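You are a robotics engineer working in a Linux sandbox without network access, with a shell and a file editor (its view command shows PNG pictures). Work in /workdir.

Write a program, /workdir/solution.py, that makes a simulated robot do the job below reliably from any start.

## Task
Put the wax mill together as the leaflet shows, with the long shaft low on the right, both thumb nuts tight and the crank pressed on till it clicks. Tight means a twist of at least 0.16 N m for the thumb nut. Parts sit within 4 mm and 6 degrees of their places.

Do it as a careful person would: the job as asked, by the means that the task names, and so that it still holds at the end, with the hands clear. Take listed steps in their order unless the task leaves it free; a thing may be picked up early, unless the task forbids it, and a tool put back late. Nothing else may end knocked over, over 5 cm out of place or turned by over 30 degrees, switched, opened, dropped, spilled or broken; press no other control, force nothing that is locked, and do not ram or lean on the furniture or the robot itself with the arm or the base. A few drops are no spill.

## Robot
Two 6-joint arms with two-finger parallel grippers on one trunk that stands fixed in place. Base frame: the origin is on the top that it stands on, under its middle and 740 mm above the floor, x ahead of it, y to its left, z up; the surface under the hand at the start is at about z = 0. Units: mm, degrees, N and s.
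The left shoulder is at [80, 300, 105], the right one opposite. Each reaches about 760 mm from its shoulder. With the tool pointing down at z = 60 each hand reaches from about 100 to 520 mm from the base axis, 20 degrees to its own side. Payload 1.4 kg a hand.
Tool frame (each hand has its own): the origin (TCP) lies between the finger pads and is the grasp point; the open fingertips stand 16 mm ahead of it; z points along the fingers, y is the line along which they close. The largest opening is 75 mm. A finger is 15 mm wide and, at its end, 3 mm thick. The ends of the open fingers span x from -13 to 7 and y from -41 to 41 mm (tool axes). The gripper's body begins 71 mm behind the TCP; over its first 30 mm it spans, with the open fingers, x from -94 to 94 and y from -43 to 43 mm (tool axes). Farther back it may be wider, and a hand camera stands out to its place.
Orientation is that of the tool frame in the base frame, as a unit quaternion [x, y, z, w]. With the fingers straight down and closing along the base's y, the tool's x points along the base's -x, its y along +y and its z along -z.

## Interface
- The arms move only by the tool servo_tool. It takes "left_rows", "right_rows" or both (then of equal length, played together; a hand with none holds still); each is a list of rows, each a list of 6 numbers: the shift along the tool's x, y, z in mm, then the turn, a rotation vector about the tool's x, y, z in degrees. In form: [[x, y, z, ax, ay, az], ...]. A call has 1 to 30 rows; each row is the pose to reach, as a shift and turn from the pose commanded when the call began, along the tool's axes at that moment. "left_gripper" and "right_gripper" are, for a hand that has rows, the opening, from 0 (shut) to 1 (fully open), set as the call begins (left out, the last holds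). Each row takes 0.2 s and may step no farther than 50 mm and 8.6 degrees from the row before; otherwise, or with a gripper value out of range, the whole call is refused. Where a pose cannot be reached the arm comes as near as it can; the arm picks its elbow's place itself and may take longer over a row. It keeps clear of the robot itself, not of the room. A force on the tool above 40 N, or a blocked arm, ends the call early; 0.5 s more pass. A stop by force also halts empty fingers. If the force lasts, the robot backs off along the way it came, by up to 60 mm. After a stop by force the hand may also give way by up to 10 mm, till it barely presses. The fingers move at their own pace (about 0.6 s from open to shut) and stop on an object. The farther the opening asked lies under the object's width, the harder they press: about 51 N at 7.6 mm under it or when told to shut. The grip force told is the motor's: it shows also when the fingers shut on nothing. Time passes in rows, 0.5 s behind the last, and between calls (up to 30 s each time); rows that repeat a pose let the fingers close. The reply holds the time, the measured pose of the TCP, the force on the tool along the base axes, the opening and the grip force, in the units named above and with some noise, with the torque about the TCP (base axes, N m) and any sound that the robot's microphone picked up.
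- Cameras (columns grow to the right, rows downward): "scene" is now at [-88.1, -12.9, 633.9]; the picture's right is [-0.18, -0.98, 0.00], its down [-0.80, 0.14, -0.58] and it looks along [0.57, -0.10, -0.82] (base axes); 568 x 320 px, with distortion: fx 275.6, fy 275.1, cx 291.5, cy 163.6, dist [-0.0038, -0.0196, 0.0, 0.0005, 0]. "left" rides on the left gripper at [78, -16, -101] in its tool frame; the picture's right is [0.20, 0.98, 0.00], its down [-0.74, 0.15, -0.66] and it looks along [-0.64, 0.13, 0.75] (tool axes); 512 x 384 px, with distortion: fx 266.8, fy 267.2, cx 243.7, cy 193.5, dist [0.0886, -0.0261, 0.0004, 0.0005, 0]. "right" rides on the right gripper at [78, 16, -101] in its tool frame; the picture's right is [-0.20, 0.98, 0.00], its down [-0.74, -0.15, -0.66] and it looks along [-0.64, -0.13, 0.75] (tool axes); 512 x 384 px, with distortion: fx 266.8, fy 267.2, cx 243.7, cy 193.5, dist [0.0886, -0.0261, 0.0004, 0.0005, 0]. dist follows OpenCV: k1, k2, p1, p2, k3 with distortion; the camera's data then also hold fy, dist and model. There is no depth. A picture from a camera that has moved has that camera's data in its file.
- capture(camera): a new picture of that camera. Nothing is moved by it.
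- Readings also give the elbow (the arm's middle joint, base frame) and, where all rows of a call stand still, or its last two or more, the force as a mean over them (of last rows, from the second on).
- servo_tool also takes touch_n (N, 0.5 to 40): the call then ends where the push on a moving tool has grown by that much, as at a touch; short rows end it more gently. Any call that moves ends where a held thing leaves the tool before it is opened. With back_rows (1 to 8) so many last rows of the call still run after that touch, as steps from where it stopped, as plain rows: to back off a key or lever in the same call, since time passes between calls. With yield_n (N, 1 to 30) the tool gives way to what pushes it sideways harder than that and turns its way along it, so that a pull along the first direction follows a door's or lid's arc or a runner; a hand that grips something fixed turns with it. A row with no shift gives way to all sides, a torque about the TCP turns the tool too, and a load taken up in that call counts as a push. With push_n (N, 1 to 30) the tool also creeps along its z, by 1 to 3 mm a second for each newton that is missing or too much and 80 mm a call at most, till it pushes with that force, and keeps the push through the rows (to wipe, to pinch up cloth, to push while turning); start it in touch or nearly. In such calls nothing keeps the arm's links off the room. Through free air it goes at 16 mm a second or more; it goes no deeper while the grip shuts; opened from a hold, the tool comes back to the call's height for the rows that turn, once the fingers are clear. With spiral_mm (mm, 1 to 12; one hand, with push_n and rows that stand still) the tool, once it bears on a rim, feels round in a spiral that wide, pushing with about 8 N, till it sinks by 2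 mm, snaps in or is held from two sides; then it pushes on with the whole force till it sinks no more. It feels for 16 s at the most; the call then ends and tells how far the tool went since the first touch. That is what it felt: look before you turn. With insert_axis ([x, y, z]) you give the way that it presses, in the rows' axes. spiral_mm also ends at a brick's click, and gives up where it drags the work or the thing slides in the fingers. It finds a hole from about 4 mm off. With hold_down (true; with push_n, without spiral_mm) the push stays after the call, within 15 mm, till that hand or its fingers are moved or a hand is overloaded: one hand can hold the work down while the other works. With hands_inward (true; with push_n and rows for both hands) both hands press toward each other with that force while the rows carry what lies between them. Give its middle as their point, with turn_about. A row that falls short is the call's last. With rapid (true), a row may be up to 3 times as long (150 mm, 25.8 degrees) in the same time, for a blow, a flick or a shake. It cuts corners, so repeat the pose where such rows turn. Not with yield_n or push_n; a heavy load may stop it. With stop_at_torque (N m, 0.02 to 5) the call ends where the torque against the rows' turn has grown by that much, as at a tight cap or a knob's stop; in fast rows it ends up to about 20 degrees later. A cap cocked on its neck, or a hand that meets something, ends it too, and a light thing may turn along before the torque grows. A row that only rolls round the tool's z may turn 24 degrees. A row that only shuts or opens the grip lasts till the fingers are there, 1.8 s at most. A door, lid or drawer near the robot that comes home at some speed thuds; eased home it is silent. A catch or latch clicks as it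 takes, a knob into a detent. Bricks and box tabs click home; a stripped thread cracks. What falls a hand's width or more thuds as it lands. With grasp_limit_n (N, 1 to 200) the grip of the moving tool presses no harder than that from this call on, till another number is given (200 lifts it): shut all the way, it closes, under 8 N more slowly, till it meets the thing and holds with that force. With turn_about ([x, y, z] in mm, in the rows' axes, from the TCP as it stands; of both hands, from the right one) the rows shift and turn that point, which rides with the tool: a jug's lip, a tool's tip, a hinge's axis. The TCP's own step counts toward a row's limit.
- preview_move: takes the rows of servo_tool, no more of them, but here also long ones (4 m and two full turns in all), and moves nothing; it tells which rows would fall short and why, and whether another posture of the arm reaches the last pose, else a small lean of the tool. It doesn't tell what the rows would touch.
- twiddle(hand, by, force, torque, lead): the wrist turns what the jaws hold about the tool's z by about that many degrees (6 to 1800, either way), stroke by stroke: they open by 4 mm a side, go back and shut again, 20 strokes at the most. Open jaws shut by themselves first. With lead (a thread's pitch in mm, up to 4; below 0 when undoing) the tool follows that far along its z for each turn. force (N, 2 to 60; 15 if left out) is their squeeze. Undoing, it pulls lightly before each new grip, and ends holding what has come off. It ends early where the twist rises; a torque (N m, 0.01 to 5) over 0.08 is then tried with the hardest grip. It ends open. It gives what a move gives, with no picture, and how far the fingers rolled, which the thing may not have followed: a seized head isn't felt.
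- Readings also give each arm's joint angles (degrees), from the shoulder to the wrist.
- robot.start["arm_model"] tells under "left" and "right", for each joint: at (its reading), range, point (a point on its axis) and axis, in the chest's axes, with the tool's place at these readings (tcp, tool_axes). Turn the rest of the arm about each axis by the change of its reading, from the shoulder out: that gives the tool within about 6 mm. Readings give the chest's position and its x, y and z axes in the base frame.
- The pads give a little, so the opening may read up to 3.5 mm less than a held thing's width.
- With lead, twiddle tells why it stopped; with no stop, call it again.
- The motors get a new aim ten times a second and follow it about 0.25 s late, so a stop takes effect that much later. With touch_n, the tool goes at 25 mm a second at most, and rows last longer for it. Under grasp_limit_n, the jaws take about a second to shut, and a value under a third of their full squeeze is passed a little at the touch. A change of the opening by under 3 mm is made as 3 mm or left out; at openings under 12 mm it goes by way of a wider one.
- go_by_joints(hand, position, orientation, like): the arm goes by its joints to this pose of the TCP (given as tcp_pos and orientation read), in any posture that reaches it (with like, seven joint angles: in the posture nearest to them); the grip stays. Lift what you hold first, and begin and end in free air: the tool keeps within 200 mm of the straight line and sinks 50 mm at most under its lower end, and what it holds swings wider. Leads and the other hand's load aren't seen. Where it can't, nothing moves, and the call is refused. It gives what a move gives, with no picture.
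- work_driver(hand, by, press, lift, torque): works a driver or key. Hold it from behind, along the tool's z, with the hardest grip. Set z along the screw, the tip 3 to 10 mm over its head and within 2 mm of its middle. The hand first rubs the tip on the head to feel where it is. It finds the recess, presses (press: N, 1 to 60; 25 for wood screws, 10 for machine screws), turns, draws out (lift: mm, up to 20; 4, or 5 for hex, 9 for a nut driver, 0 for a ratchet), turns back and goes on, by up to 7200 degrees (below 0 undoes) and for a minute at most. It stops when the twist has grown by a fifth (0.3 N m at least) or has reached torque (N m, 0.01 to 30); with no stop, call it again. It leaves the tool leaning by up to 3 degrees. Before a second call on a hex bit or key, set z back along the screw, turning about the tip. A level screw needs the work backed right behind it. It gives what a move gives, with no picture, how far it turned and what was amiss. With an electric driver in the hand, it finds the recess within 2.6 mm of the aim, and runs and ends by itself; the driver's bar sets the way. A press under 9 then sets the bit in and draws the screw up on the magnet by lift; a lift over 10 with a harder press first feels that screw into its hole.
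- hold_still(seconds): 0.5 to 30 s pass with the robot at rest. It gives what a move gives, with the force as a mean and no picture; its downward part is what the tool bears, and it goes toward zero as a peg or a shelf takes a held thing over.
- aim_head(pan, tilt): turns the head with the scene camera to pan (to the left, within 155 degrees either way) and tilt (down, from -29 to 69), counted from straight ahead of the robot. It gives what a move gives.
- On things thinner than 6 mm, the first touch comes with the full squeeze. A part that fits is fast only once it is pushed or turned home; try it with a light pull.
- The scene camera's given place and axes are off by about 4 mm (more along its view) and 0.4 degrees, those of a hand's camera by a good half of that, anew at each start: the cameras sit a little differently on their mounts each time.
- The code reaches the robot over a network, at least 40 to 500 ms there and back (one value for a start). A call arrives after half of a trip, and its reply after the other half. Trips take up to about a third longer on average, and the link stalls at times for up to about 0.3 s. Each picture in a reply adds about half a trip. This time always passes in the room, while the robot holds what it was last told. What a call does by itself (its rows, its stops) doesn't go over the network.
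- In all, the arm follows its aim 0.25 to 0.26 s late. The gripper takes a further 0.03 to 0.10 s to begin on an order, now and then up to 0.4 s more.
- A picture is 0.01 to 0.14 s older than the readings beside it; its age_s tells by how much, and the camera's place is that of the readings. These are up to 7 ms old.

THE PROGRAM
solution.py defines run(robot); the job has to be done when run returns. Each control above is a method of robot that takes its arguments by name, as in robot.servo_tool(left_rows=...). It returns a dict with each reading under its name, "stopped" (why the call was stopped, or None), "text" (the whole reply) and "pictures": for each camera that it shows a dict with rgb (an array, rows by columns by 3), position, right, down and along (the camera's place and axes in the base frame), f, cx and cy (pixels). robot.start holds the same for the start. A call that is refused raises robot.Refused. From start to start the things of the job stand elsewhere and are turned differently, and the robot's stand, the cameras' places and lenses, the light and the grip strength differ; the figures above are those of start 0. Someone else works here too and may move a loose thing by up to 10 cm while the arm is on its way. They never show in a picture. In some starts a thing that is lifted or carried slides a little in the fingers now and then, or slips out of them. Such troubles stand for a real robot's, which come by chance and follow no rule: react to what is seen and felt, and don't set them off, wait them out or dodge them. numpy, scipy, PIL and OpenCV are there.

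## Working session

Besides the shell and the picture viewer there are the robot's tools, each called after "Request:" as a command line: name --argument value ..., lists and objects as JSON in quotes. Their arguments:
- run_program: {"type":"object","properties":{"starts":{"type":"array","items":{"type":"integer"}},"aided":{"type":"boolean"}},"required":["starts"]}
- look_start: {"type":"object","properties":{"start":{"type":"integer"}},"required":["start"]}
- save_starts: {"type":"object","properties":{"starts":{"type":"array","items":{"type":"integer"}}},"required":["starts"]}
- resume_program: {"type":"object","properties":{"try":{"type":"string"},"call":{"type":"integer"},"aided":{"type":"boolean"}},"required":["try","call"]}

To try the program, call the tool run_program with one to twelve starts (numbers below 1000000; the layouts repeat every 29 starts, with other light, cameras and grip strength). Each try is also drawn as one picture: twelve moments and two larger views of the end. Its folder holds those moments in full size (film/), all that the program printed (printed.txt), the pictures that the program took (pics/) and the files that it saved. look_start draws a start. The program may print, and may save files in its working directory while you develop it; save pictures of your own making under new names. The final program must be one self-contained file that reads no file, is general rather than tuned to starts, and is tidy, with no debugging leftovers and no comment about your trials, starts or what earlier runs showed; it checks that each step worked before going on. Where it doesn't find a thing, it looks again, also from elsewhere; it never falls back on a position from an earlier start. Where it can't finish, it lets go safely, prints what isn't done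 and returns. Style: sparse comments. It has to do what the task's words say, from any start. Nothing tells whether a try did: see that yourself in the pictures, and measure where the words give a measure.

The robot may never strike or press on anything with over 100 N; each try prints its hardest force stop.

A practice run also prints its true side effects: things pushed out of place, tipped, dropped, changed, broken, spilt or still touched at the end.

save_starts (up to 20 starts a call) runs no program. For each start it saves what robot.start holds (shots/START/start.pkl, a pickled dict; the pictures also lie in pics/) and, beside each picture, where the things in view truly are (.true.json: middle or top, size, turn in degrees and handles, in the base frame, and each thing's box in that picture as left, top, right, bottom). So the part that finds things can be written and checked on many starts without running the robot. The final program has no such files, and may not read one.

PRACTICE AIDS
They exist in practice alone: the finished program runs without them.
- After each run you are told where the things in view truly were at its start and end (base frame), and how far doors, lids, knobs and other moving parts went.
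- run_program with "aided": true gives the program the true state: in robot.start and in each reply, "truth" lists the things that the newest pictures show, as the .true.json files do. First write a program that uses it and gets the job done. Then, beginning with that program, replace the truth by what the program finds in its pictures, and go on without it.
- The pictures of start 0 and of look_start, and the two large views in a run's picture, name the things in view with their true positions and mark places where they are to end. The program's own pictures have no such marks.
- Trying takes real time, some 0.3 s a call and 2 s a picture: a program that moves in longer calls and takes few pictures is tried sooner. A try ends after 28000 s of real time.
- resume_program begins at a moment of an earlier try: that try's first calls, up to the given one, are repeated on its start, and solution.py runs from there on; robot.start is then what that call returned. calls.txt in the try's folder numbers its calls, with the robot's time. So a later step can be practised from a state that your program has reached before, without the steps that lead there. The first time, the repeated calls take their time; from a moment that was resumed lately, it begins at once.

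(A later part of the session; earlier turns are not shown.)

```bash
cd /workdir && cat src/a_geom.py src/b_shape.py src/c_parts.py src/e_arm.py
```

```text
"""Assembles the wax mill with two arms, guided by model edges fitted to the camera pictures."""
import contextlib
import dataclasses
import functools
import itertools

import cv2
import numpy as np
from scipy import ndimage
from scipy.spatial import ConvexHull
from scipy.spatial.transform import Rotation

HANDS = ("left", "right")
EX, EY, EZ = np.eye(3)
inv, norm = np.linalg.inv, np.linalg.norm


# ---------------------------------------------------------------- geometry

def skew(v):
    return np.array([[0, -v[2], v[1]], [v[2], 0, -v[0]], [-v[1], v[0], 0.0]])


def rot(v):
    """Rotation matrix of a rotation vector in degrees."""
    v = np.radians(v)
    a = np.sqrt(v @ v)
    if a < 1e-12:
        return np.eye(3)
    k = skew(v / a)
    return np.eye(3) + np.sin(a) * k + (1 - np.cos(a)) * k @ k


def rotvec(R):
    return np.degrees(cv2.Rodrigues(np.ascontiguousarray(R[:3, :3]))[0].ravel())


def pose(p=(0, 0, 0), R=None):
    T = np.eye(4)
    T[:3, 3] = p
    if R is not None:
        T[:3, :3] = R
    return T


def flat(x, y, z=0.0, yaw=0.0):
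    return pose((x, y, z), rot(EZ * yaw))


def twist(d):
    return pose(d[:3], rot(np.asarray(d[3:], float)))


def untwist(T):
    return np.r_[T[:3, 3], rotvec(T)]


def apply(T, X):
    return np.asarray(X, float) @ T[:3, :3].T + T[:3, 3]


def shifted(T, v):
    return pose(v) @ T


def turned(T, v, about):
    R = rot(np.asarray(v, float))
    return pose(about - R @ about, R) @ T


def adjoint(T):
    """Carries a small motion (mm, degrees) given in frame T over to T's parent."""
    R = T[:3, :3]
    return np.block([[R, skew(T[:3, 3]) @ R * np.pi / 180], [np.zeros((3, 3)), R]])


def spread(sigmas, T=np.eye(4)):
    A = adjoint(T)
    return A @ np.diag(np.square(sigmas, dtype=float)) @ A.T


def planar(T, shift, turn):
    """The doubt, in its own axes, of a pose that can only slide and turn on the table."""
    return spread([shift, shift, 0.1, 0.1, 0.1, turn], pose(R=T[:3, :3].T))


def yaw_of(T):
    return np.degrees(np.arctan2(T[1, 0], T[0, 0]))


def wrap(a, period=360.0):
    return (a + period / 2) % period - period / 2


def tool_axes(yaw, pitch, roll=0.0):
    """Fingers down, leaning by pitch toward the heading yaw, the camera trailing."""
    return rot(EZ * yaw) @ rot(EX * roll) @ rot(-EY * pitch) @ np.diag([-1.0, 1, -1])


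def between(A, B, t):
    return pose(A[:3, 3] + t * (B[:3, 3] - A[:3, 3]), rot(t * rotvec(B @ inv(A))) @ A[:3, :3])
from a_geom import *


# ---------------------------------------------------------------- shapes

def box(x, y, z):
    return np.array(list(itertools.product(x, y, z)), float)


def prism(outline, span, axis):
    """An outline in the two other axes, drawn out along one axis."""
    return np.array([np.insert(np.array(p, float), axis, s) for s in span for p in outline])


def lathe(profile, axis, at=(0, 0, 0), n=24):
    """Rings (radius, place on the axis) turned about an axis."""
    a = np.arange(n) * 2 * np.pi / n
    return np.vstack([prism(np.c_[r * np.cos(a), r * np.sin(a)], [s], axis) for r, s in profile]) + at


def mirrored(V, axis):
    return V * (1 - 2 * np.eye(3)[axis])


def in_box(columns, low, high):
    """The indices of the points, given as columns, that lie between two corners."""
    return np.flatnonzero(((columns > low[:, None]) & (columns < high[:, None])).all(0))


class Shape:
    """A union of convex pieces (material, corners), with drawn rings (material, corners, normal)."""

    def __init__(self, pieces, rings=()):
        self.pieces = pieces
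        planes, first, material, group, edges, corners = [], [], [], [], [], []
        for name, V in pieces:
            hull = ConvexHull(V)
            eq = hull.equations
            same = np.abs((eq[:, None] - eq[None]) * [30, 30, 30, 1]).max(2) < 0.02
            keep, face = np.unique(same.argmax(1), return_inverse=True)
            n0, v0 = len(planes), len(corners)
            smooth = np.arange(len(keep))
            for i, (tri, near) in enumerate(zip(hull.simplices, hull.neighbors)):
                for k, j in enumerate(near):
                    if face[i] < face[j]:
                        sharp = eq[i, :3] @ eq[j, :3] < 0.94
                        edges.append((*(np.delete(tri, k) + v0), face[i] + n0, face[j] + n0, sharp))
                        if not sharp:
                            smooth[smooth == smooth[face[j]]] = smooth[face[i]]
            first.append(n0)
            planes += list(eq[keep])
            group += list(smooth + n0)
            material += [name] * len(keep)
            corners += list(V)
        self.solid = len(planes)
        for name, V, n in rings:
            v0, f = len(corners), len(planes)
            edges += [(v0 + k, v0 + (k + 1) % len(V), f, f, 2) for k in range(len(V))]
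            planes.append(np.r_[n, -np.dot(n, V[0])])
            material.append(name)
            corners += list(V)
        self.planes, self.first, self.group = np.array(planes), np.array(first), np.array(group)
        self.material, self.edges, self.corners = np.array(material), np.array(edges, int), np.array(corners)
        self.low, self.high = self.corners.min(0), self.corners.max(0)
        self.spans = list(zip(first, first[1:] + [self.solid]))
        self.boxes = np.array([[V.min(0), V.max(0)] for _, V in pieces])

    def cast(self, origin, D):
        """Distance along each ray to the first face that it meets, and that face."""
        depth, face = np.full(len(D), np.inf), np.full(len(D), -1)
        D = np.where(np.abs(D) < 1e-9, 1e-9, D)
        for (a, b), bounds in zip(self.spans, self.boxes):
            t = (bounds - origin)[:, None] / D
            rays = np.flatnonzero(t.min(0).max(1) <= t.max(0).min(1))
            if not len(rays):
                continue
            P = self.planes[a:b]
            slope = D[rays] @ P[:, :3].T
            t = -(P[:, :3] @ origin + P[:, 3]) / np.where(slope == 0, 1e-12, slope)
            entry = np.where(slope < 0, t, -np.inf)
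            t0 = entry.max(1)
            hit = (t0 < np.where(slope >= 0, t, np.inf).min(1)) & (t0 > 0) & (t0 < depth[rays])
            depth[rays[hit]], face[rays[hit]] = t0[hit], a + entry[hit].argmax(1)
        return depth, face

    def distance(self, X, within=40.0):
        """A lower bound of each point's distance from the shape, negative inside it."""
        d, X = np.full(len(X), float(within)), np.ascontiguousarray(X.T)
        for (a, b), (low, high) in zip(self.spans, self.boxes):
            close = in_box(X, low - within, high + within)
            if len(close):
                P = self.planes[a:b]
                d[close] = np.minimum(d[close], (P[:, :3] @ X[:, close] + P[:, 3:]).max(0))
        return d

    def skin(self, step):
        """Points spread over the surface."""
        X = []
        for _, V in self.pieces:
            for a, b, c in V[ConvexHull(V).simplices]:
                n = int(max(norm(b - a), norm(c - a), norm(c - b)) / step * 1.5) + 1
                X += [a + (b - a) * i / n + (c - a) * j / n for i in range(n + 1) for j in range(n + 1 - i)]
        X = np.array(X)
        X = X[np.argsort(-norm(X - X.mean(0), axis=1))]
        return X[np.unique(np.round(X / step), axis=0, return_index=True)[1]]
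from b_shape import *


# ---------------------------------------------------------------- the parts, in the mill's axes (x away, y left)

CHEEK_Y, STUD_X, PIN_X = 71.0, 24.0, -67.0
BASE_TOP, SLOT_FOOT, BRACKET_TOP, CHEEK_TOP, STUD_TOP = 12.0, 82.0, 102.0, 165.0, 187.5
SHAFT_Z, BLOCK_Z, BRIDGE_Z, NUT_Z, SHOULDER_Y, HANDLE_X = 90.0, 142.0, 172.0, 180.0, -93.5, 57.7


def ring(radius, axis, at):
    return lathe([(radius, 0)], axis, at, 16)


def make_frame():
    prong = np.vstack([box((8.35, 40), (62, 80), (SLOT_FOOT, CHEEK_TOP - 4.5)), box((11.4, 37), (65, 77), [CHEEK_TOP])])
    side = [prism([(-52, BASE_TOP), (52, BASE_TOP), (40, SLOT_FOOT), (-40, SLOT_FOOT)], (62, 80), 1),
            prong, mirrored(prong, 0),
            prism([(-40, BRACKET_TOP), (-88, BRACKET_TOP), (-88, 95), (-40, 70)], (64, 78), 1)]
    rib = prism([(29.6, BASE_TOP), (36, BASE_TOP), (36, 19.5), (34, 19.5)], (-40, 40), 1)
    base = np.vstack([box((-59.3, 59.3), (-99.3, 99.3), (1.2, 10.3)), box((-57.8, 57.8), (-97.8, 97.8), (0, 11.8))])
    pieces = [("green", V) for V in [base, rib, mirrored(rib, 0), *side, *(mirrored(V, 1) for V in side)]]
    for s in (1, -1):
        pieces += [("steel", lathe([(3.8, CHEEK_TOP), (3.8, STUD_TOP)], 2, (s * STUD_X, s * CHEEK_Y, 0))),
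                   ("steel", lathe([(3, BRACKET_TOP), (3, 113), (1.2, 117)], 2, (PIN_X, s * CHEEK_Y, 0)))]
    return Shape(pieces)


def make_cradle():
    wall = [box((-70, 70), (63.6, 77.6), (3, 22))]
    wall += [box(x, (63.6, 77.6), (22, 36)) for x in ((-70, -54), (-36, 36), (54, 70))]
    return Shape([("wood", V) for V in [box((-69, 69), (-83.4, 83.4), (0, 3)), *wall, *(mirrored(V, 1) for V in wall)]])


def make_roller(long):
    pieces = [[(21.3, -56), (22, -55.3), (22, 55.3), (21.3, 56)], [(13, 56), (13, 59)], [(13, -56), (13, -59)],
              [(8, 59), (8, 81)], [(8, -59), (8, -81 - 12.5 * long)]]
    if long:
        pieces.append([(6, -93.5), (6, -106.5), (4.2, -109.5)])
    return Shape([("steel", lathe(p, 1)) for p in pieces])


def make_trough():
    side, end = box((26, 28.8), (-57.7, 57.7), (0, 46)), box((-26, 26), (54.9, 57.7), (0, 46))
    floor = box((-26, 26), (-54.9, 54.9), (0, 4))
    return Shape([("copper", V) for V in (side, mirrored(side, 0), end, mirrored(end, 1), floor)])


def make_block():
    flange = box((-12.75, 12.75), (9.65, 13.3), (6.1, 29.7))
    core = np.vstack([box((-8.1, 8.1), (-9.65, 9.65), (2.8, 29.7)), box((-5.7, 5.7), (-9.65, 9.65), [0])])
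    return Shape([("brass", V) for V in (flange, mirrored(flange, 1), core)])


def make_bridge():
    grip = np.vstack([box((-6.5, 6.5), (-29, 29), (7.8, 25.5)), box((-4.3, 4.3), (-26.8, 26.8), [27.7])])
    return Shape([("red", box((-34.8, 34.8), (-85.8, 85.8), (0, 7.8))), ("red", grip)],
                 [("red", ring(4.7, 2, (s * STUD_X, s * CHEEK_Y, 7.8)), EZ) for s in (1, -1)])


def make_board():
    return Shape([("brown", box((-23.85, 23.85), (-83.9, 83.9), (0, 11.7)))],
                 [("brown", ring(3.4, 2, (0, s * CHEEK_Y, 11.7)), EZ) for s in (1, -1)])


def make_nut():
    return Shape([("iron", lathe([(14.8, 5), (14.8, 17)], 2)), ("iron", lathe([(8.6, 0), (8.6, 5)], 2))],
                 [("iron", ring(4.2, 2, (0, 0, 17)), EZ), ("iron", ring(4.2, 2, (0, 0, 0)), -EZ)])


def make_crank():
    """Its origin is the mouth of the socket; the arm lies along x."""
    grip = lathe([(9.7, -24.8), (13, -31), (13, -70), (10.1, -74.8)], 1, (HANDLE_X, 0, 0))
    return Shape([("iron", lathe([(13, -24), (13, 0)], 1)), ("iron", box((10, 65), (-24, -18), (-7.7, 7.7))),
                  ("wood", grip)], [("iron", ring(7.6, 1, (0, 0, 0)), EY)])


def make_fingers(opening):
    layers = [box((7, -3.5), (0, 2.2), [15]), box((7, -29), (1.4, 6.6), [-13]), box((7, -64), (3.2, 23), [-47.5]),
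              box((7, -96), (3.6, 25), (-54, -69))]
    return [("finger", (np.vstack(pair) + EY * opening / 2) * [1, s, 1])
            for s in (1, -1) for pair in zip(layers, layers[1:])]


def plain(*pieces):
    return Shape([("robot", V) for V in pieces])


def make_hand(side):
    camera = box((-14, 14), (-14, 14), (-14, 14)) @ (rot(-EZ * side * 11.5) @ rot(-EY * 41)).T + (92.5, -side * 19, -118)
    stalk = np.r_[box([-20], (side * 2, -side * 18), (-135, -115)), box([86], (-side * 9, -side * 27), (-133, -113))]
    return plain(PALM.corners, lathe([(31, -96), (31, -195)], 2, (-44, 0, 0), 8), stalk, camera)


SHAPES = dict(frame=make_frame(), cradle=make_cradle(), trough=make_trough(), long=make_roller(True),
              short=make_roller(False), block=make_block(), bridge=make_bridge(), board=make_board(), nut=make_nut(),
              crank=make_crank(), leaflet=Shape([("paper", prism([(-96, 0), (42, 265), (96, 0)], (-210, 210), 1))]))
IN_CRADLE = dict(long=pose((-45, 0, 30)), short=pose((45, 0, 30)))
SHAPES["rack"] = Shape(SHAPES["cradle"].pieces + [(name, apply(T, V)) for kind, T in IN_CRADLE.items()
                                                  for name, V in SHAPES[kind].pieces])
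CRANK_ARM = Shape(SHAPES["crank"].pieces[:2])
FINGERS = [Shape(make_fingers(0)[:3]), Shape(make_fingers(0)[3:])]
OPEN_FINGERS = Shape([make_fingers(75)[k] for k in (0, 1, 3, 4)])
SHAPES["tips"] = OPEN_FINGERS
PALM = plain(box((-92, 7), (-41, 41), (-96, -68)))
HAND = {hand: make_hand(side) for hand, side in zip(HANDS, (1, -1))}
LINKS = [plain(box((-36, 36), (-36, 36), (-30, 200)), box((-45, 45), (-54, 54), (190, 305))),
         plain(prism([(-35, -30), (35, -30), (33, 280), (-33, 280), (-85, 0)], (-38, 38), 1)),
         plain(box((-48, 40), (-36, 36), (0, 105)), lathe([(34, -98), (34, -30)], 0, (0, 0, 74), 10))]
ARM_FOOT = plain(box((-38, 38), (-102, 102), (0, 5)), lathe([(39, 0), (39, 60), (48, 75), (48, 140)], 2, n=12))
# The room that the robot itself keeps free round an arm's foot.
FOOT_ZONE = plain(np.vstack([lathe([(26, 0), (26, 34), (22.5, 47), (13, 56.5), (1, 60)], 2, at, 12)
                             for at in box((-17, 17), (-93, 93), [0])]), lathe([(60, 0), (60, 180)], 2, n=12))
HEAD_POLE = plain(lathe([(58, 0), (58, 30)], 2, n=10),
                  np.r_[box((-40, 40), (-40, 40), [30]), box((-190, -115), (-30, 30), [520])])
# The mill stands in the middle of its bench, whose far edge lies along a wall.
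BENCH = np.array([420.0, 640.0])
WALL = plain(box((BENCH[0], 900), (-900, 900), (0, 900)))


def fingers(opening):
    return [(FINGERS[0], pose((0, opening / 2, 0))), (FINGERS[1], pose((0, -opening / 2, 0)))]


# The sides that a part may lie on, as its axis that then points up, the proper one first.
SIDES = dict(block=(EZ, EX, EY, -EZ), nut=(EZ, EX, -EZ), trough=(EZ, EY, EX, -EZ), crank=(EZ, -EZ))
ROUND = dict(long=EY, short=EY, nut=EZ)


def middle(kind):
    return (SHAPES[kind].low + SHAPES[kind].high) / 2


def lowest(kind, T):
    return apply(T, SHAPES[kind].corners)[:, 2].min()


def lying(kind, up=EZ):
    """The pose of a part that lies with one axis up and its middle over the origin."""
    axis = np.cross(up, EZ) + 1e-9 * EX
    T = pose(R=rot(axis / norm(axis) * np.degrees(np.arccos(up[2]))))
    return shifted(T, -np.r_[apply(T, middle(kind))[:2], lowest(kind, T)])


def on_table(kind, T):
    """The nearest pose in which a part rests on the table."""
    up, axis = T[2, :3], ROUND.get(kind, np.zeros(3))
    side = up * (1 - axis) if axis.any() and abs(up @ axis) < 0.7 else up * (np.abs(up) == np.abs(up).max())
    for _ in range(3):
        T = turned(T, np.degrees(np.cross(T[:3, :3] @ side / norm(side), EZ)), T[:3, 3])
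    return shifted(T, -EZ * lowest(kind, T))
from d_vision import *


# ---------------------------------------------------------------- arm geometry

UPPER_ARM, FOREARM, ELBOW_BEND, WRIST_LINK = 264.0, 252.3, 13.76, 74.1
SHOULDER = np.array([20.0, 105.0])
TCP_OFFSET = np.array([44.2, 0, 166.2])
JOINT_LOW, JOINT_HIGH = np.array([[-146, -88, 2, -88, -88, -118], [146, 118, 175, 88, 88, 118]])


def spins(axis, angles):
    """Poses turned about one of the axes by each of the angles."""
    a = np.radians(angles)
    i, j = (axis + 1) % 3, (axis + 2) % 3
    T = np.tile(np.eye(4), np.shape(a) + (1, 1))
    T[..., i, i] = T[..., j, j] = np.cos(a)
    T[..., j, i], T[..., i, j] = np.sin(a), -np.sin(a)
    return T


def forward(base, q):
    """The poses of upper arm, forearm, wrist and tool."""
    tilt = np.cumsum(q[..., 1:4], -1) - [0, ELBOW_BEND, 0]
    links = spins(2, q[..., :1]) @ spins(1, tilt)
    tool = links[..., 2, :, :] @ spins(0, q[..., 4]) @ spins(2, q[..., 5])
    pan = np.radians(q[..., 0])
    at = np.stack([base[0] + SHOULDER[0] * np.cos(pan), base[1] + SHOULDER[0] * np.sin(pan), SHOULDER[1] + 0 * pan], -1)
    for k, length in enumerate((UPPER_ARM, FOREARM, WRIST_LINK)):
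        links[..., k, :3, 3] = at
        at = at + length * links[..., k, :3, 2]
    tool[..., :3, 3] = at + tool[..., :3, :3] @ TCP_OFFSET
    return tool, links


def backward(base, T):
    """Joint angles of tool poses, and the room in degrees that is left to the nearest limit."""
    x, y, z = np.moveaxis(T[..., :3, 3] - T[..., :3, :3] @ TCP_OFFSET - [*base, 0], -1, 0)
    pan = np.arctan2(y, x)
    c, s = np.cos(pan)[..., None], np.sin(pan)[..., None]
    out, across = c * T[..., 0, :3] + s * T[..., 1, :3], c * T[..., 1, :3] - s * T[..., 0, :3]
    tilt = np.arctan2(out[..., 2], T[..., 2, 2]) % (2 * np.pi)
    radius = np.hypot(x, y)
    r, z = radius - WRIST_LINK * np.sin(tilt) - SHOULDER[0], z - WRIST_LINK * np.cos(tilt) - SHOULDER[1]
    cosine = (r * r + z * z - UPPER_ARM ** 2 - FOREARM ** 2) / (2 * UPPER_ARM * FOREARM)
    bend = np.arccos(np.clip(cosine, -1, 1))
    lift = np.arctan2(r, z) - np.arctan2(FOREARM * np.sin(bend), UPPER_ARM + FOREARM * np.cos(bend))
    q = np.degrees(np.stack([pan, lift, bend, tilt - lift - bend, -np.arcsin(np.clip(across[..., 2], -1, 1)),
                             np.arctan2(across[..., 0], across[..., 1])], -1))
    q += np.array([0, 0, ELBOW_BEND, -ELBOW_BEND, 0, 0])
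    room = np.minimum(q - JOINT_LOW, JOINT_HIGH - q).min(-1)
    unusual = np.minimum(np.minimum(np.degrees(bend) - 20, (radius - 60) / 3), 76 - np.abs(q[..., 4]))
    return q, np.minimum(room, unusual)
```

```bash
cd /workdir && cat src/g_motion.py src/j_hands.py
```

```text
from f_world import *


# ---------------------------------------------------------------- moving the arms

class Trouble(Exception):
    """A step did not go as it should."""


@functools.cache
def skin(shape, step):
    return shape.skin(step)


def hand_points(arm, opening, fine=True):
    """Points on the hand, each with the room that it needs: in fine work more, the farther it is from the tips."""
    X = [apply(T, skin(shape, 6 if fine else 18)) for shape, T in fingers(opening)]
    X = np.vstack(X + [skin(HAND[arm.hand], 10 if fine else 24)])
    return X, 1 + fine * np.clip((15 - X[:, 2]) / 45, 0, 2)


def clearance(arm, q, points, bodies, within=25.0):
    """How many times the room that hand and forearm need is free, for each posture."""
    tool, links = forward(arm.base, q)
    parts = [(tool, points[0]), (links[:, 1], skin(LINKS[1], 35)), (links[:, 2], skin(LINKS[2], 30))]
    X = np.concatenate([T[:, :3, :3] @ P.T + T[:, :3, 3:] for T, P in parts], 2)
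    columns = np.hstack(X)
    d, low, high = np.minimum(columns[2], within), columns.min(1), columns.max(1)
    for shape, T in bodies:
        corners = T[:3, :3] @ shape.corners.T + T[:3, 3:]
        first, last = corners.min(1) - within, corners.max(1) + within
        if (first < high).all() and (last > low).all() and len(near := in_box(columns, first, last)):
            d[near] = np.minimum(d[near], shape.distance((columns[:, near].T - T[:3, 3]) @ T[:3, :3], within))
    d, n = d.reshape(len(q), -1), len(points[0])
    own = links[:, 0, :3, :3].swapaxes(1, 2) @ (X[:, :, :n:4] - links[:, 0, :3, 3:])
    own = LINKS[0].distance(np.hstack(own).T, within + 10).reshape(len(q), -1).min(1) - 10
    return np.minimum((d[:, :n] / points[1]).min(1), np.minimum(d[:, n:].min(1) - 2, own) / points[1].max())


def cheapest(costs, count):
    """The indices of the least finite costs, in order."""
    order = np.argsort(costs, None)[:count]
    return zip(*np.unravel_index(order[np.isfinite(costs.ravel()[order])], costs.shape))


def lines(poses, step, turn=7.0):
    """The poses after the first, joined by straight steps."""
    way = []
    for A, B in zip(poses, poses[1:]):
        n = int(max(norm(B[:3, 3] - A[:3, 3]) / step, norm(rotvec(B @ inv(A))) / turn) - 1e-6) + 1
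        way += [between(A, B, k / n) for k in range(1, n + 1)]
    return way


def joint_lines(stops, step):
    return np.vstack([stops[:1]] + [np.linspace(a, b, int(norm((b - a) * JOINT_WORTH) / step) + 2)[1:]
                                    for a, b in zip(stops, stops[1:])])


JOINT_WORTH = np.array([7.0, 7, 6, 4.5, 4.5, 3.5])


class Mover(World):
    def __init__(self, robot):
        super().__init__(robot.start)
        self.robot, self.random, self.clicks, self.leeway = robot, np.random.default_rng(0), 0, 0

    def call(self, control, **arguments):
        try:
            reply = getattr(self.robot, control)(**arguments)
        except self.robot.Refused as refusal:
            raise Trouble(str(refusal))
        self.clicks += any(sound in reply["text"].partition("heard")[2] for sound in ("click", "snap"))
        for arm in self.arms:
            before = arm.read
            arm.take_readings(reply)
            self.travelled(arm, norm(untwist(inv(before) @ arm.read) * [1, 1, 1, 4, 4, 4]))
            if arm.load and (arm.opening < max(arm.load.grasp.width - 6, 0.4) or "left the tool" in reply["text"]):
                kind, arm.aim = arm.load.kind, arm.read
                self.forget(arm.load)
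                raise Trouble(f"the {kind} slipped out of the fingers")
        return reply

    def look(self, eye):
        return self.shot(eye, self.robot.capture(camera=eye.hand)["pictures"][eye.hand])

    def other(self, arm):
        return self.arms[arm is self.arms[0]]

    def obstacles(self, arm, but=(), parked=True):
        things = [(t.shape, self.place(t)) for t in self.things if t.hand is not arm and t not in but]
        things += [(WALL, frame.T) for frame in self.of_kind("frame")]
        return things + self.fixtures + self.other(arm).bodies(self.other(arm).parked if parked else None)

    def zones(self, arm, tool):
        """Where the robot, going by its readings, will not let a hand come when it is near a pose."""
        T, at = tool @ inv(arm.as_read(tool)), tool[:2, 3]
        return [(FOOT_ZONE, T @ flat(*a.base + self.leeway * (a.base - at) / norm(a.base - at)))
                for a in self.arms if norm(a.base - at) < 330]

    def play(self, arm, poses, opening=None, pressing=False, **options):
        """Runs the tool through true poses and returns the last reply.

        Unless the tool is pressing, its command counts as reached, so that the arm's droop is made up for."""
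        if not pressing:
            arm.aim = arm.read
        if opening is not None:
            options[arm.hand + "_gripper"] = float(np.clip(opening / 75, 0, 1))
        aims = lines([arm.aim] + [arm.as_read(T) for T in poses], 48, 8.4)
        for k in range(0, len(aims), 30):
            rows = [untwist(inv(arm.aim) @ T).tolist() for T in aims[k:k + 30]]
            reply = self.call("servo_tool", **{arm.hand + "_rows": rows}, **options)
            arm.aim = aims[k:k + 30][-1]
            if reply["stopped"] or "out of reach" in reply["text"]:
                arm.aim = arm.read
                reply["stopped"] = reply["stopped"] or "out of reach"
                break
        return reply

    def run_free(self, arm, poses, **options):
        reply = self.play(arm, poses, **options)
        if reply["stopped"]:
            raise Trouble(f"the {arm.hand} arm was stopped: {reply['stopped']}")

    def straight(self, arm, *stops, step=20.0, **options):
        self.run_free(arm, lines([arm.true(), *stops], step), **options)

    def settle(self, arm, T, within=0.7, tries=3):
        for _ in range(tries):
            if norm(untwist(inv(T) @ arm.true()) * [1, 1, 1, 1.3, 1.3, 1.3]) < within:
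                break
            self.straight(arm, T)

    def swaying_ways(self, arm, ends, wide, n=200):
        """Random ways between two postures, with their costs."""
        size = self.random.uniform(0.1, 1, (n, 1, 1)) * wide
        sway = self.random.normal(size=(n, 2, 6)) * [22, 16, 16, 22, 18, 22] + [0, -28, -8, 22, 0, 0]
        along = np.sort(self.random.uniform(-0.2, 1.2, (n, 2, 1)), 1).clip(0, 1)
        via = np.clip(ends[0] + along * (ends[1] - ends[0]) + size * sway, JOINT_LOW + 4, JOINT_HIGH - 4)
        via[::2, 1] = via[::2, 0]
        via[0] = ends[0]
        stops = np.concatenate([np.tile(ends[0], (n, 1, 1)), via, np.tile(ends[1], (n, 1, 1))], 1)
        tool = forward(arm.base, via)[0]
        cost = norm(np.diff(stops, axis=1) * JOINT_WORTH, axis=2).sum(1) + tool[..., 2, 3].max(1) * bool(arm.load)
        usable = backward(arm.base, tool)[1].min(1) > 2
        usable[0] = True
        return stops, np.where(usable, cost, np.inf)

    def low_ways(self, arm, ends, n=2500):
        """Random ways on which a held part stays level and low, so that a slip does little harm, with their costs."""
        kind, draw = arm.load.kind, self.random
        held = arm.load.T @ pose(middle(kind))
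        A, B = forward(arm.base, ends)[0] @ held
        half = B[2, 3] - lowest(kind, B @ pose(-middle(kind)))
        cruise = half + draw.choice([42, 42, 66, 66, 90, 140, 210], (n, 1))

        def ramp(p):
            xy = p[:2] + draw.uniform(-1, 1, (n, 2)) * (240 if p[2] > half + 60 else 20)
            top = np.maximum(cruise, p[2] + draw.uniform(0, 30, (n, 1)))
            return [np.tile(p, (n, 1)), np.c_[xy, top], np.c_[xy, cruise]]

        leaving, arriving = ramp(A[:3, 3]), ramp(B[:3, 3])
        bend = (leaving[2] + arriving[2]) / 2 + draw.normal(size=(n, 3)) * [170, 170, 0] * draw.uniform(0, 1, (n, 1))
        X = ndimage.zoom(np.stack([*leaving, bend, *arriving[::-1]], 1), (1, 19 / 7, 1), order=1, mode="nearest")
        steps = norm(np.diff(X, axis=1, prepend=X[:, :1]), axis=2)
        done = np.cumsum(steps, 1) / steps.sum(1, keepdims=True)
        share = np.clip(done / draw.uniform(0.5, 1, (n, 1)), 0, 1) ** draw.uniform(0.7, 2, (n, 1))
        swing = rotvec(B @ inv(A))
        swing = swing * (1 - 360 / (norm(swing) + 1e-9) * (norm(swing) > 120) * draw.integers(2, size=(n, 1, 1)))
        T = np.tile(np.eye(4), (*share.shape, 1, 1))
        R = Rotation.from_rotvec((share[..., None] * swing).reshape(-1, 3), degrees=True).as_matrix()
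        T[..., :3, :3], T[..., :3, 3] = R.reshape(*share.shape, 3, 3) @ A[:3, :3], X
        stops, room = backward(arm.base, T @ inv(held))
        risk = np.clip((X[..., 2] - half - 42) / 12, 0, 6) + np.maximum(190 - X[..., 0], 0) / 25
        risk += 6 * (np.abs(self.in_mill_axes(X)[..., :2]) < (90, 130)).all(-1) + np.maximum(150 - self.inland(X), 0) / 15
        moves = np.diff(stops, axis=1)
        cost = (steps * risk).sum(1) + norm(moves * JOINT_WORTH, axis=2).sum(1) / 2
        usable = (room.min(1) > min(3, room[0, [0, -1]].min() - 0.5)) & (np.abs(moves).max((1, 2)) < 50)
        return stops, np.where(usable, cost, np.inf)

    def route(self, arm, goal, opening):
        """Postures on a short, free way."""
        bodies = self.obstacles(arm, parked=False) + [(FOOT_ZONE, flat(*a.base)) for a in self.arms]
        X, room = hand_points(arm, opening, False)
        if arm.load:
            held = apply(arm.load.T, skin(arm.load.shape, 16))
            X, room = np.r_[X, held], np.r_[room, np.ones(len(held))]
        ends = np.array([arm.joints(), goal])
        tight = clearance(arm, ends, (X, room), bodies)

        def free(q, margin):
            away = norm((q[:, None] - ends) * JOINT_WORTH, axis=2)
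            return clearance(arm, q, (X, room), bodies) > np.minimum((tight - 1.5 + away / 12).min(1), margin)

        for margin, wide in ((11, None), (20, 0.5), (20, 1), (14, 1.6), (8, 1.2))[not arm.load:]:
            ways, costs = self.swaying_ways(arm, ends, wide) if wide else self.low_ways(arm, ends)
            ways = ways[np.argsort(costs)[:np.isfinite(costs).sum()]]
            for batch in np.split(ways, [4, *range(40, len(ways), 80)]):
                for j in sorted(range(ways.shape[1] - 2, 0, -1), key=lambda j: j % 6):
                    batch = batch[free(batch[:, j], margin)] if len(batch) else batch
                for stops in batch:
                    q = joint_lines(stops, 12)
                    if free(q[::5], margin).all() and free(q, margin).all():
                        return stops
        raise Trouble(f"no free way for the {arm.hand} arm")

    def travel(self, arm, T, opening=None):
        goal, room = backward(arm.base, T)
        arm.watching = False
        if room < 0:
            raise Trouble("a pose is out of reach")
        q = joint_lines(self.route(arm, goal, max(arm.opening, opening or 0)), 3)
        tool = forward(arm.base, q)[0]
        turn = np.degrees(norm(np.diff(tool[:, :3, :3], axis=0), axis=(1, 2)) / np.sqrt(2))
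        pace = np.max([norm(np.diff(tool[:, :3, 3], axis=0), axis=1) / (22 if arm.load else 42), turn / 7.6,
                       np.abs(np.diff(q, axis=0)).max(1) / 10], 0)
        done = np.r_[0, np.cumsum(pace + 1e-6)]
        marks = np.r_[0.35, np.linspace(1, done[-1] - 0.9, int(done[-1])), done[-1] - 0.3] if done[-1] > 3 else []
        q = np.array([np.interp([*marks, done[-1]], done, joint) for joint in q.T]).T
        self.run_free(arm, forward(arm.base, q)[0], opening=opening)

    def withdraw(self, arm):
        """Leaves a narrow place by the way that was noted for it."""
        stops, arm.way_out = arm.way_out, []
        if stops:
            self.straight(arm, *stops, step=15)

    def park(self, arm):
        if np.abs(arm.joints() - arm.parked).max() > 6:
            self.travel(arm, forward(arm.base, arm.parked)[0])

    def go(self, arm, T, opening=None):
        """Travels to a pose once the other arm is out of the way."""
        self.park(self.other(arm))
        self.travel(arm, T, opening)

    def grip(self, arm, opening, **options):
        return self.play(arm, [arm.true(arm.aim)], opening, pressing=True, **options)
from i_find import *


# ---------------------------------------------------------------- taking and leaving parts

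# How far a part may have moved in the fingers (across, between them, downward) or in the mill: hardly, a little, much.
SLIPS = [(0.3, 0.1, 0.3, 0.2, 0.5, 0.2), (1.5, 0.5, 3, 1.2, 5, 1.2), (3, 1, 9, 2.5, 14, 2.5)]
SHAKES = [spread([shift] * 3 + [turn] * 3) for shift, turn in ((0.5, 0.6), (2.5, 4), (6, 9))]
HARDEST = 200


def sample_points(thing, T, count=8):
    X = skin(thing.shape, 12)
    return apply(T, X[np.linspace(0, len(X) - 1, count).astype(int)])


class Handler(Finder):
    def calibrate(self, arm):
        """Learns the arm's errors from the frame, seen from several sides, and the camera's from the fingers."""
        tips, seen = Thing("tips", np.eye(4)), 0
        tips.hand = arm
        self.assume(tips, spread([0.4, 0.4, 0.4, 0.1, 0.1, 0.1]))
        for x, y, z in ((0.6, 0.5, -0.6), (0.1, 0.75, -0.65), (0.8, 0.2, -0.55), (0.4, 0.4, -0.8), (0.5, 0.7, -0.5)):
            place = self.vantage([arm], apply(self.frame.T, [(0, 0, 90)]),
                                 lambda along: 8 * norm(along - (x, -arm.side * y, z), axis=1), (260, 300), [self.frame])
            view = self.look_from(place)
            m = self.match(view, tips, [])
            if m["share"] > 0.33:
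                self.accept(m)
            seen += self.observe(view, self.frame)
            self.scan(view)
            if seen == 3:
                break
        if seen < 2:
            self.forget(self.frame)
            raise Trouble(f"the {arm.hand} camera does not show the frame where it should be")

    def look_at_mill(self, arm):
        """Pictures by a hand and, if it keeps watch, by the other one."""
        views = [self.look(eye) for eye in (arm, self.other(arm)) if eye is arm or eye.watching]
        for view in views:
            for thing in [self.frame] + [t for t in self.of_kind("bridge") if t.fitted]:
                self.observe(view, thing)
        return views

    def confirm(self, arm, thing, close):
        """Looks at a part that is to be taken and follows it if it lies elsewhere."""
        view, T, kind = self.look_at_mill(arm)[0], thing.T, thing.kind
        if lowest(kind, T) > 4 and not thing.tumbled:
            if self.track([view], thing, SHAKES[:2 if kind in IN_CRADLE else 3])[0] is not False:
                return
        else:
            places = [] if close else [P for cover, _, P in self.spot(view, kind, thing.tumbled, thing) if cover > 0.3]
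            places = sorted(places, key=lambda P: norm((P - T)[:3, 3]))
            rivals = [(P, planar(P, 4, 5)) for P in places[:1] if norm((P - T)[:3, 3]) < 130]
            doubts = [planar(T, 0.5, 1), planar(T, 4 if close else 12, 12)] + SHAKES[2:] * thing.tumbled
            for least in (0.45, 0.3):
                if self.track([view], thing, doubts, least, rivals)[0]:
                    return
                self.loosen(arm, 9 * np.diag(REST_SIGMA ** 2), REST)
        self.refuted.append((kind, apply(T, middle(kind))))
        self.forget(thing)
        raise Trouble(f"the {kind} is not where it was")

    def stays(self, arm, thing, turn, close):
        """Whether a look shows a part so near to its known pose that the planned grasp still serves."""
        before = thing.T @ turn
        self.confirm(arm, thing, close)
        change = untwist(inv(before) @ thing.T @ turn)
        return norm(change[:3]) < (7 if close else 15) and norm(change[3:]) < 15

    def pick(self, thing, side):
        for _ in range(4):
            plan = thing.plan = self.plan(thing, side)
            arm, grasp, turn = plan.arm, plan.grasp, inv(thing.T) @ plan.picked
            self.attempt = arm, plan.picked @ grasp.T
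            self.go(arm, plan.picked @ grasp.T @ STANDOFF, grasp.opening)
            if self.stays(arm, thing, turn, close=False):
                tool = thing.T @ turn @ grasp.T
                arm.way_out = [tool @ STANDOFF]
                self.straight(arm, tool @ pose(-14 * EZ), tool @ pose(-1.5 * EZ), step=14)
                if self.stays(arm, thing, turn, close=True):
                    self.settle(arm, thing.T @ turn @ grasp.T, 1.5, 1)
                    self.close_on(arm, thing, turn, grasp)
                    self.attempt = None
                    return
                self.withdraw(arm)
        raise Trouble(f"the {thing.kind} did not stay put")

    def close_on(self, arm, thing, turn, grasp):
        self.grip(arm, 0, grasp_limit_n=HARDEST)
        if not max(grasp.width - 4.5, 0.4) < arm.opening < grasp.width + 3:
            self.grip(arm, grasp.opening)
            self.upset(thing)
            self.loosen(thing, planar(thing.T, 4, 8))
            raise Trouble(f"the fingers did not close on the {thing.kind}")
        off = untwist(inv(arm.true()) @ thing.T @ turn @ grasp.T) * [1, 0, 1, 0, 1, 0]
        arm.way_out = self.lifts(thing.kind, thing.T, arm.true())
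        thing.T, thing.hand, thing.grasp, arm.load = twist(off) @ inv(grasp.T), arm, grasp, thing
        squaring = spread([0, 0, 0, 0, 0, 0.7 * grasp.skew], pose(apply(grasp.T, 8 * EZ)))
        self.assume(thing, spread([1.5, 0.5, 1.5, 1, 2, 1], inv(thing.T)) + squaring)
        self.withdraw(arm)
        self.inspect(arm)

    def inspect(self, arm, pressing=False):
        """Looks at the mill and at what a hand holds."""
        thing, tool = arm.load, arm.true()
        pads = inv(thing.T) @ pose(8 * EZ, rot(EY * np.degrees(np.arctan2(-tool[2, 0], -tool[2, 2]))))
        doubts = [spread(sigmas, pads) + spread([0, 0, 0, 0, 1.5 * sigmas[4] * (thing.kind == "crank"), 0],
                                                pose(HANDLE_X * EX)) for sigmas in SLIPS]
        self.loosen(arm, np.diag(REST_SIGMA ** 2) * (1 if pressing else 0.1), REST)
        own, *watched = self.track(self.look_at_mill(arm), thing, doubts, 0.18)
        lost = own is False and not any(watched) or thing.kind in ("board", "bridge") and False in watched
        if lost and not pressing:
            self.upset(thing)
            raise Trouble(f"the {thing.kind} is no longer held as it was")

    def carry(self, thing, T, step=12.0):
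        self.straight(thing.hand, T @ inv(thing.T), step=step)

    def align(self, thing, approach, k, within=0.7):
        """Brings a held part to one of the poses on its way, by sight."""
        for tries in range(6):
            self.inspect(thing.hand)
            held = dataclasses.replace(thing.grasp, T=inv(thing.T))
            slid = norm(apply(thing.T @ thing.grasp.T, 8 * EZ) - 8 * EZ) > 12
            if slid or not np.isfinite(self.put_cost(thing.hand, thing, approach, held, -0.3)):
                raise Trouble(f"the {thing.kind} has slid in the fingers")
            miss = norm(untwist(inv(approach.way[k]) @ self.place(thing)) * [1, 1, 1, 0.5, 0.5, 0.5])
            if miss < within + 0.25 * tries:
                return
            self.carry(thing, approach.way[k])
        raise Trouble(f"the {thing.kind} could not be lined up")

    def post_watch(self, thing, approach):
        """Has the other hand's camera watch a held part, since that hides the mill from its own."""
        arm, other, tools = thing.hand, self.other(thing.hand), approach.way @ inv(thing.T)
        leaving = self.exit_from(arm, thing, tools[2], thing.grasp.release - 2, approach.exits)[1]
        own = (tools[1] @ arm.mount)[:3, 2]
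        place = self.vantage([other], np.vstack([sample_points(thing, T, 6) for T in approach.way[1:3]]),
                             lambda along: 4 * np.abs(along @ own) + 3 * np.abs(along[:, 2] + 0.55),
                             busy=backward(arm.base, np.array([tools[1], *tools, *leaving]))[0])
        if place:
            try:
                self.travel(*place, 75)
                other.watching = True
            except Trouble:
                other.shunned.append(place[1])
                if not arm.load:
                    raise
                self.park(other)

    def bring(self, thing, approach):
        """Takes a held part to where it is about to touch."""
        arm, first = thing.hand, approach.way[0] @ inv(thing.T)
        self.attempt = arm, approach.way[2] @ inv(thing.T)
        if norm((self.place(thing) - approach.way[1])[:2, 3]) < 20 and self.slack(
                arm, [arm.true(), first], arm.opening, self.obstacles(arm)) > 0.5:
            self.straight(arm, first, step=15)
        else:
            self.go(arm, first)
        self.post_watch(thing, approach)
        self.align(thing, approach, 0, 1.5 if thing.kind == "trough" else 3)
        arm.way_out = [arm.true()]
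        self.carry(thing, approach.way[1])
        self.align(thing, approach, 1)
        arm.way_out.insert(0, arm.true())

    def press(self, arm, *stops, step=5.0, **options):
        """Leads the tool through poses, as far as it will go."""
        return self.play(arm, lines([arm.true(arm.aim), *stops], step), pressing=True, **options)

    def relax(self, arm):
        self.press(arm, arm.true(between(arm.read, arm.aim, 0.15)))

    def loose_hold(self, thing):
        """Notes that a part no longer moves with the hand."""
        arm, T = thing.hand, self.place(thing)
        arm.load = None
        self.attach(thing, T, [1] * 6)

    def let_go(self, thing, exits):
        arm = thing.hand
        self.loose_hold(thing)
        self.leave(arm, thing, exits)

    def leave(self, arm, thing, exits):
        self.relax(arm)
        arm.way_out = self.exit_from(arm, thing, arm.true(), thing.grasp.release - 2, exits)[1]
        self.grip(arm, thing.grasp.release)
        self.withdraw(arm)

    def lay_down(self, thing, approach):
        arm = thing.hand
        self.attempt = arm, approach.way[2] @ inv(thing.T)
        self.go(arm, approach.way[0] @ inv(thing.T))
        self.inspect(arm, True)
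        arm.way_out = [arm.true()]
        self.press(arm, shifted(arm.true(), -EZ * (lowest(thing.kind, self.place(thing)) + 3)), touch_n=20)
        self.let_go(thing, approach.exits)
        rest = on_table(thing.kind, thing.T)
        if norm(rotvec(rest @ inv(thing.T))) > 20:
            self.upset(thing)
        self.lay(thing, rest, 4, 5)
        self.attempt = None
```

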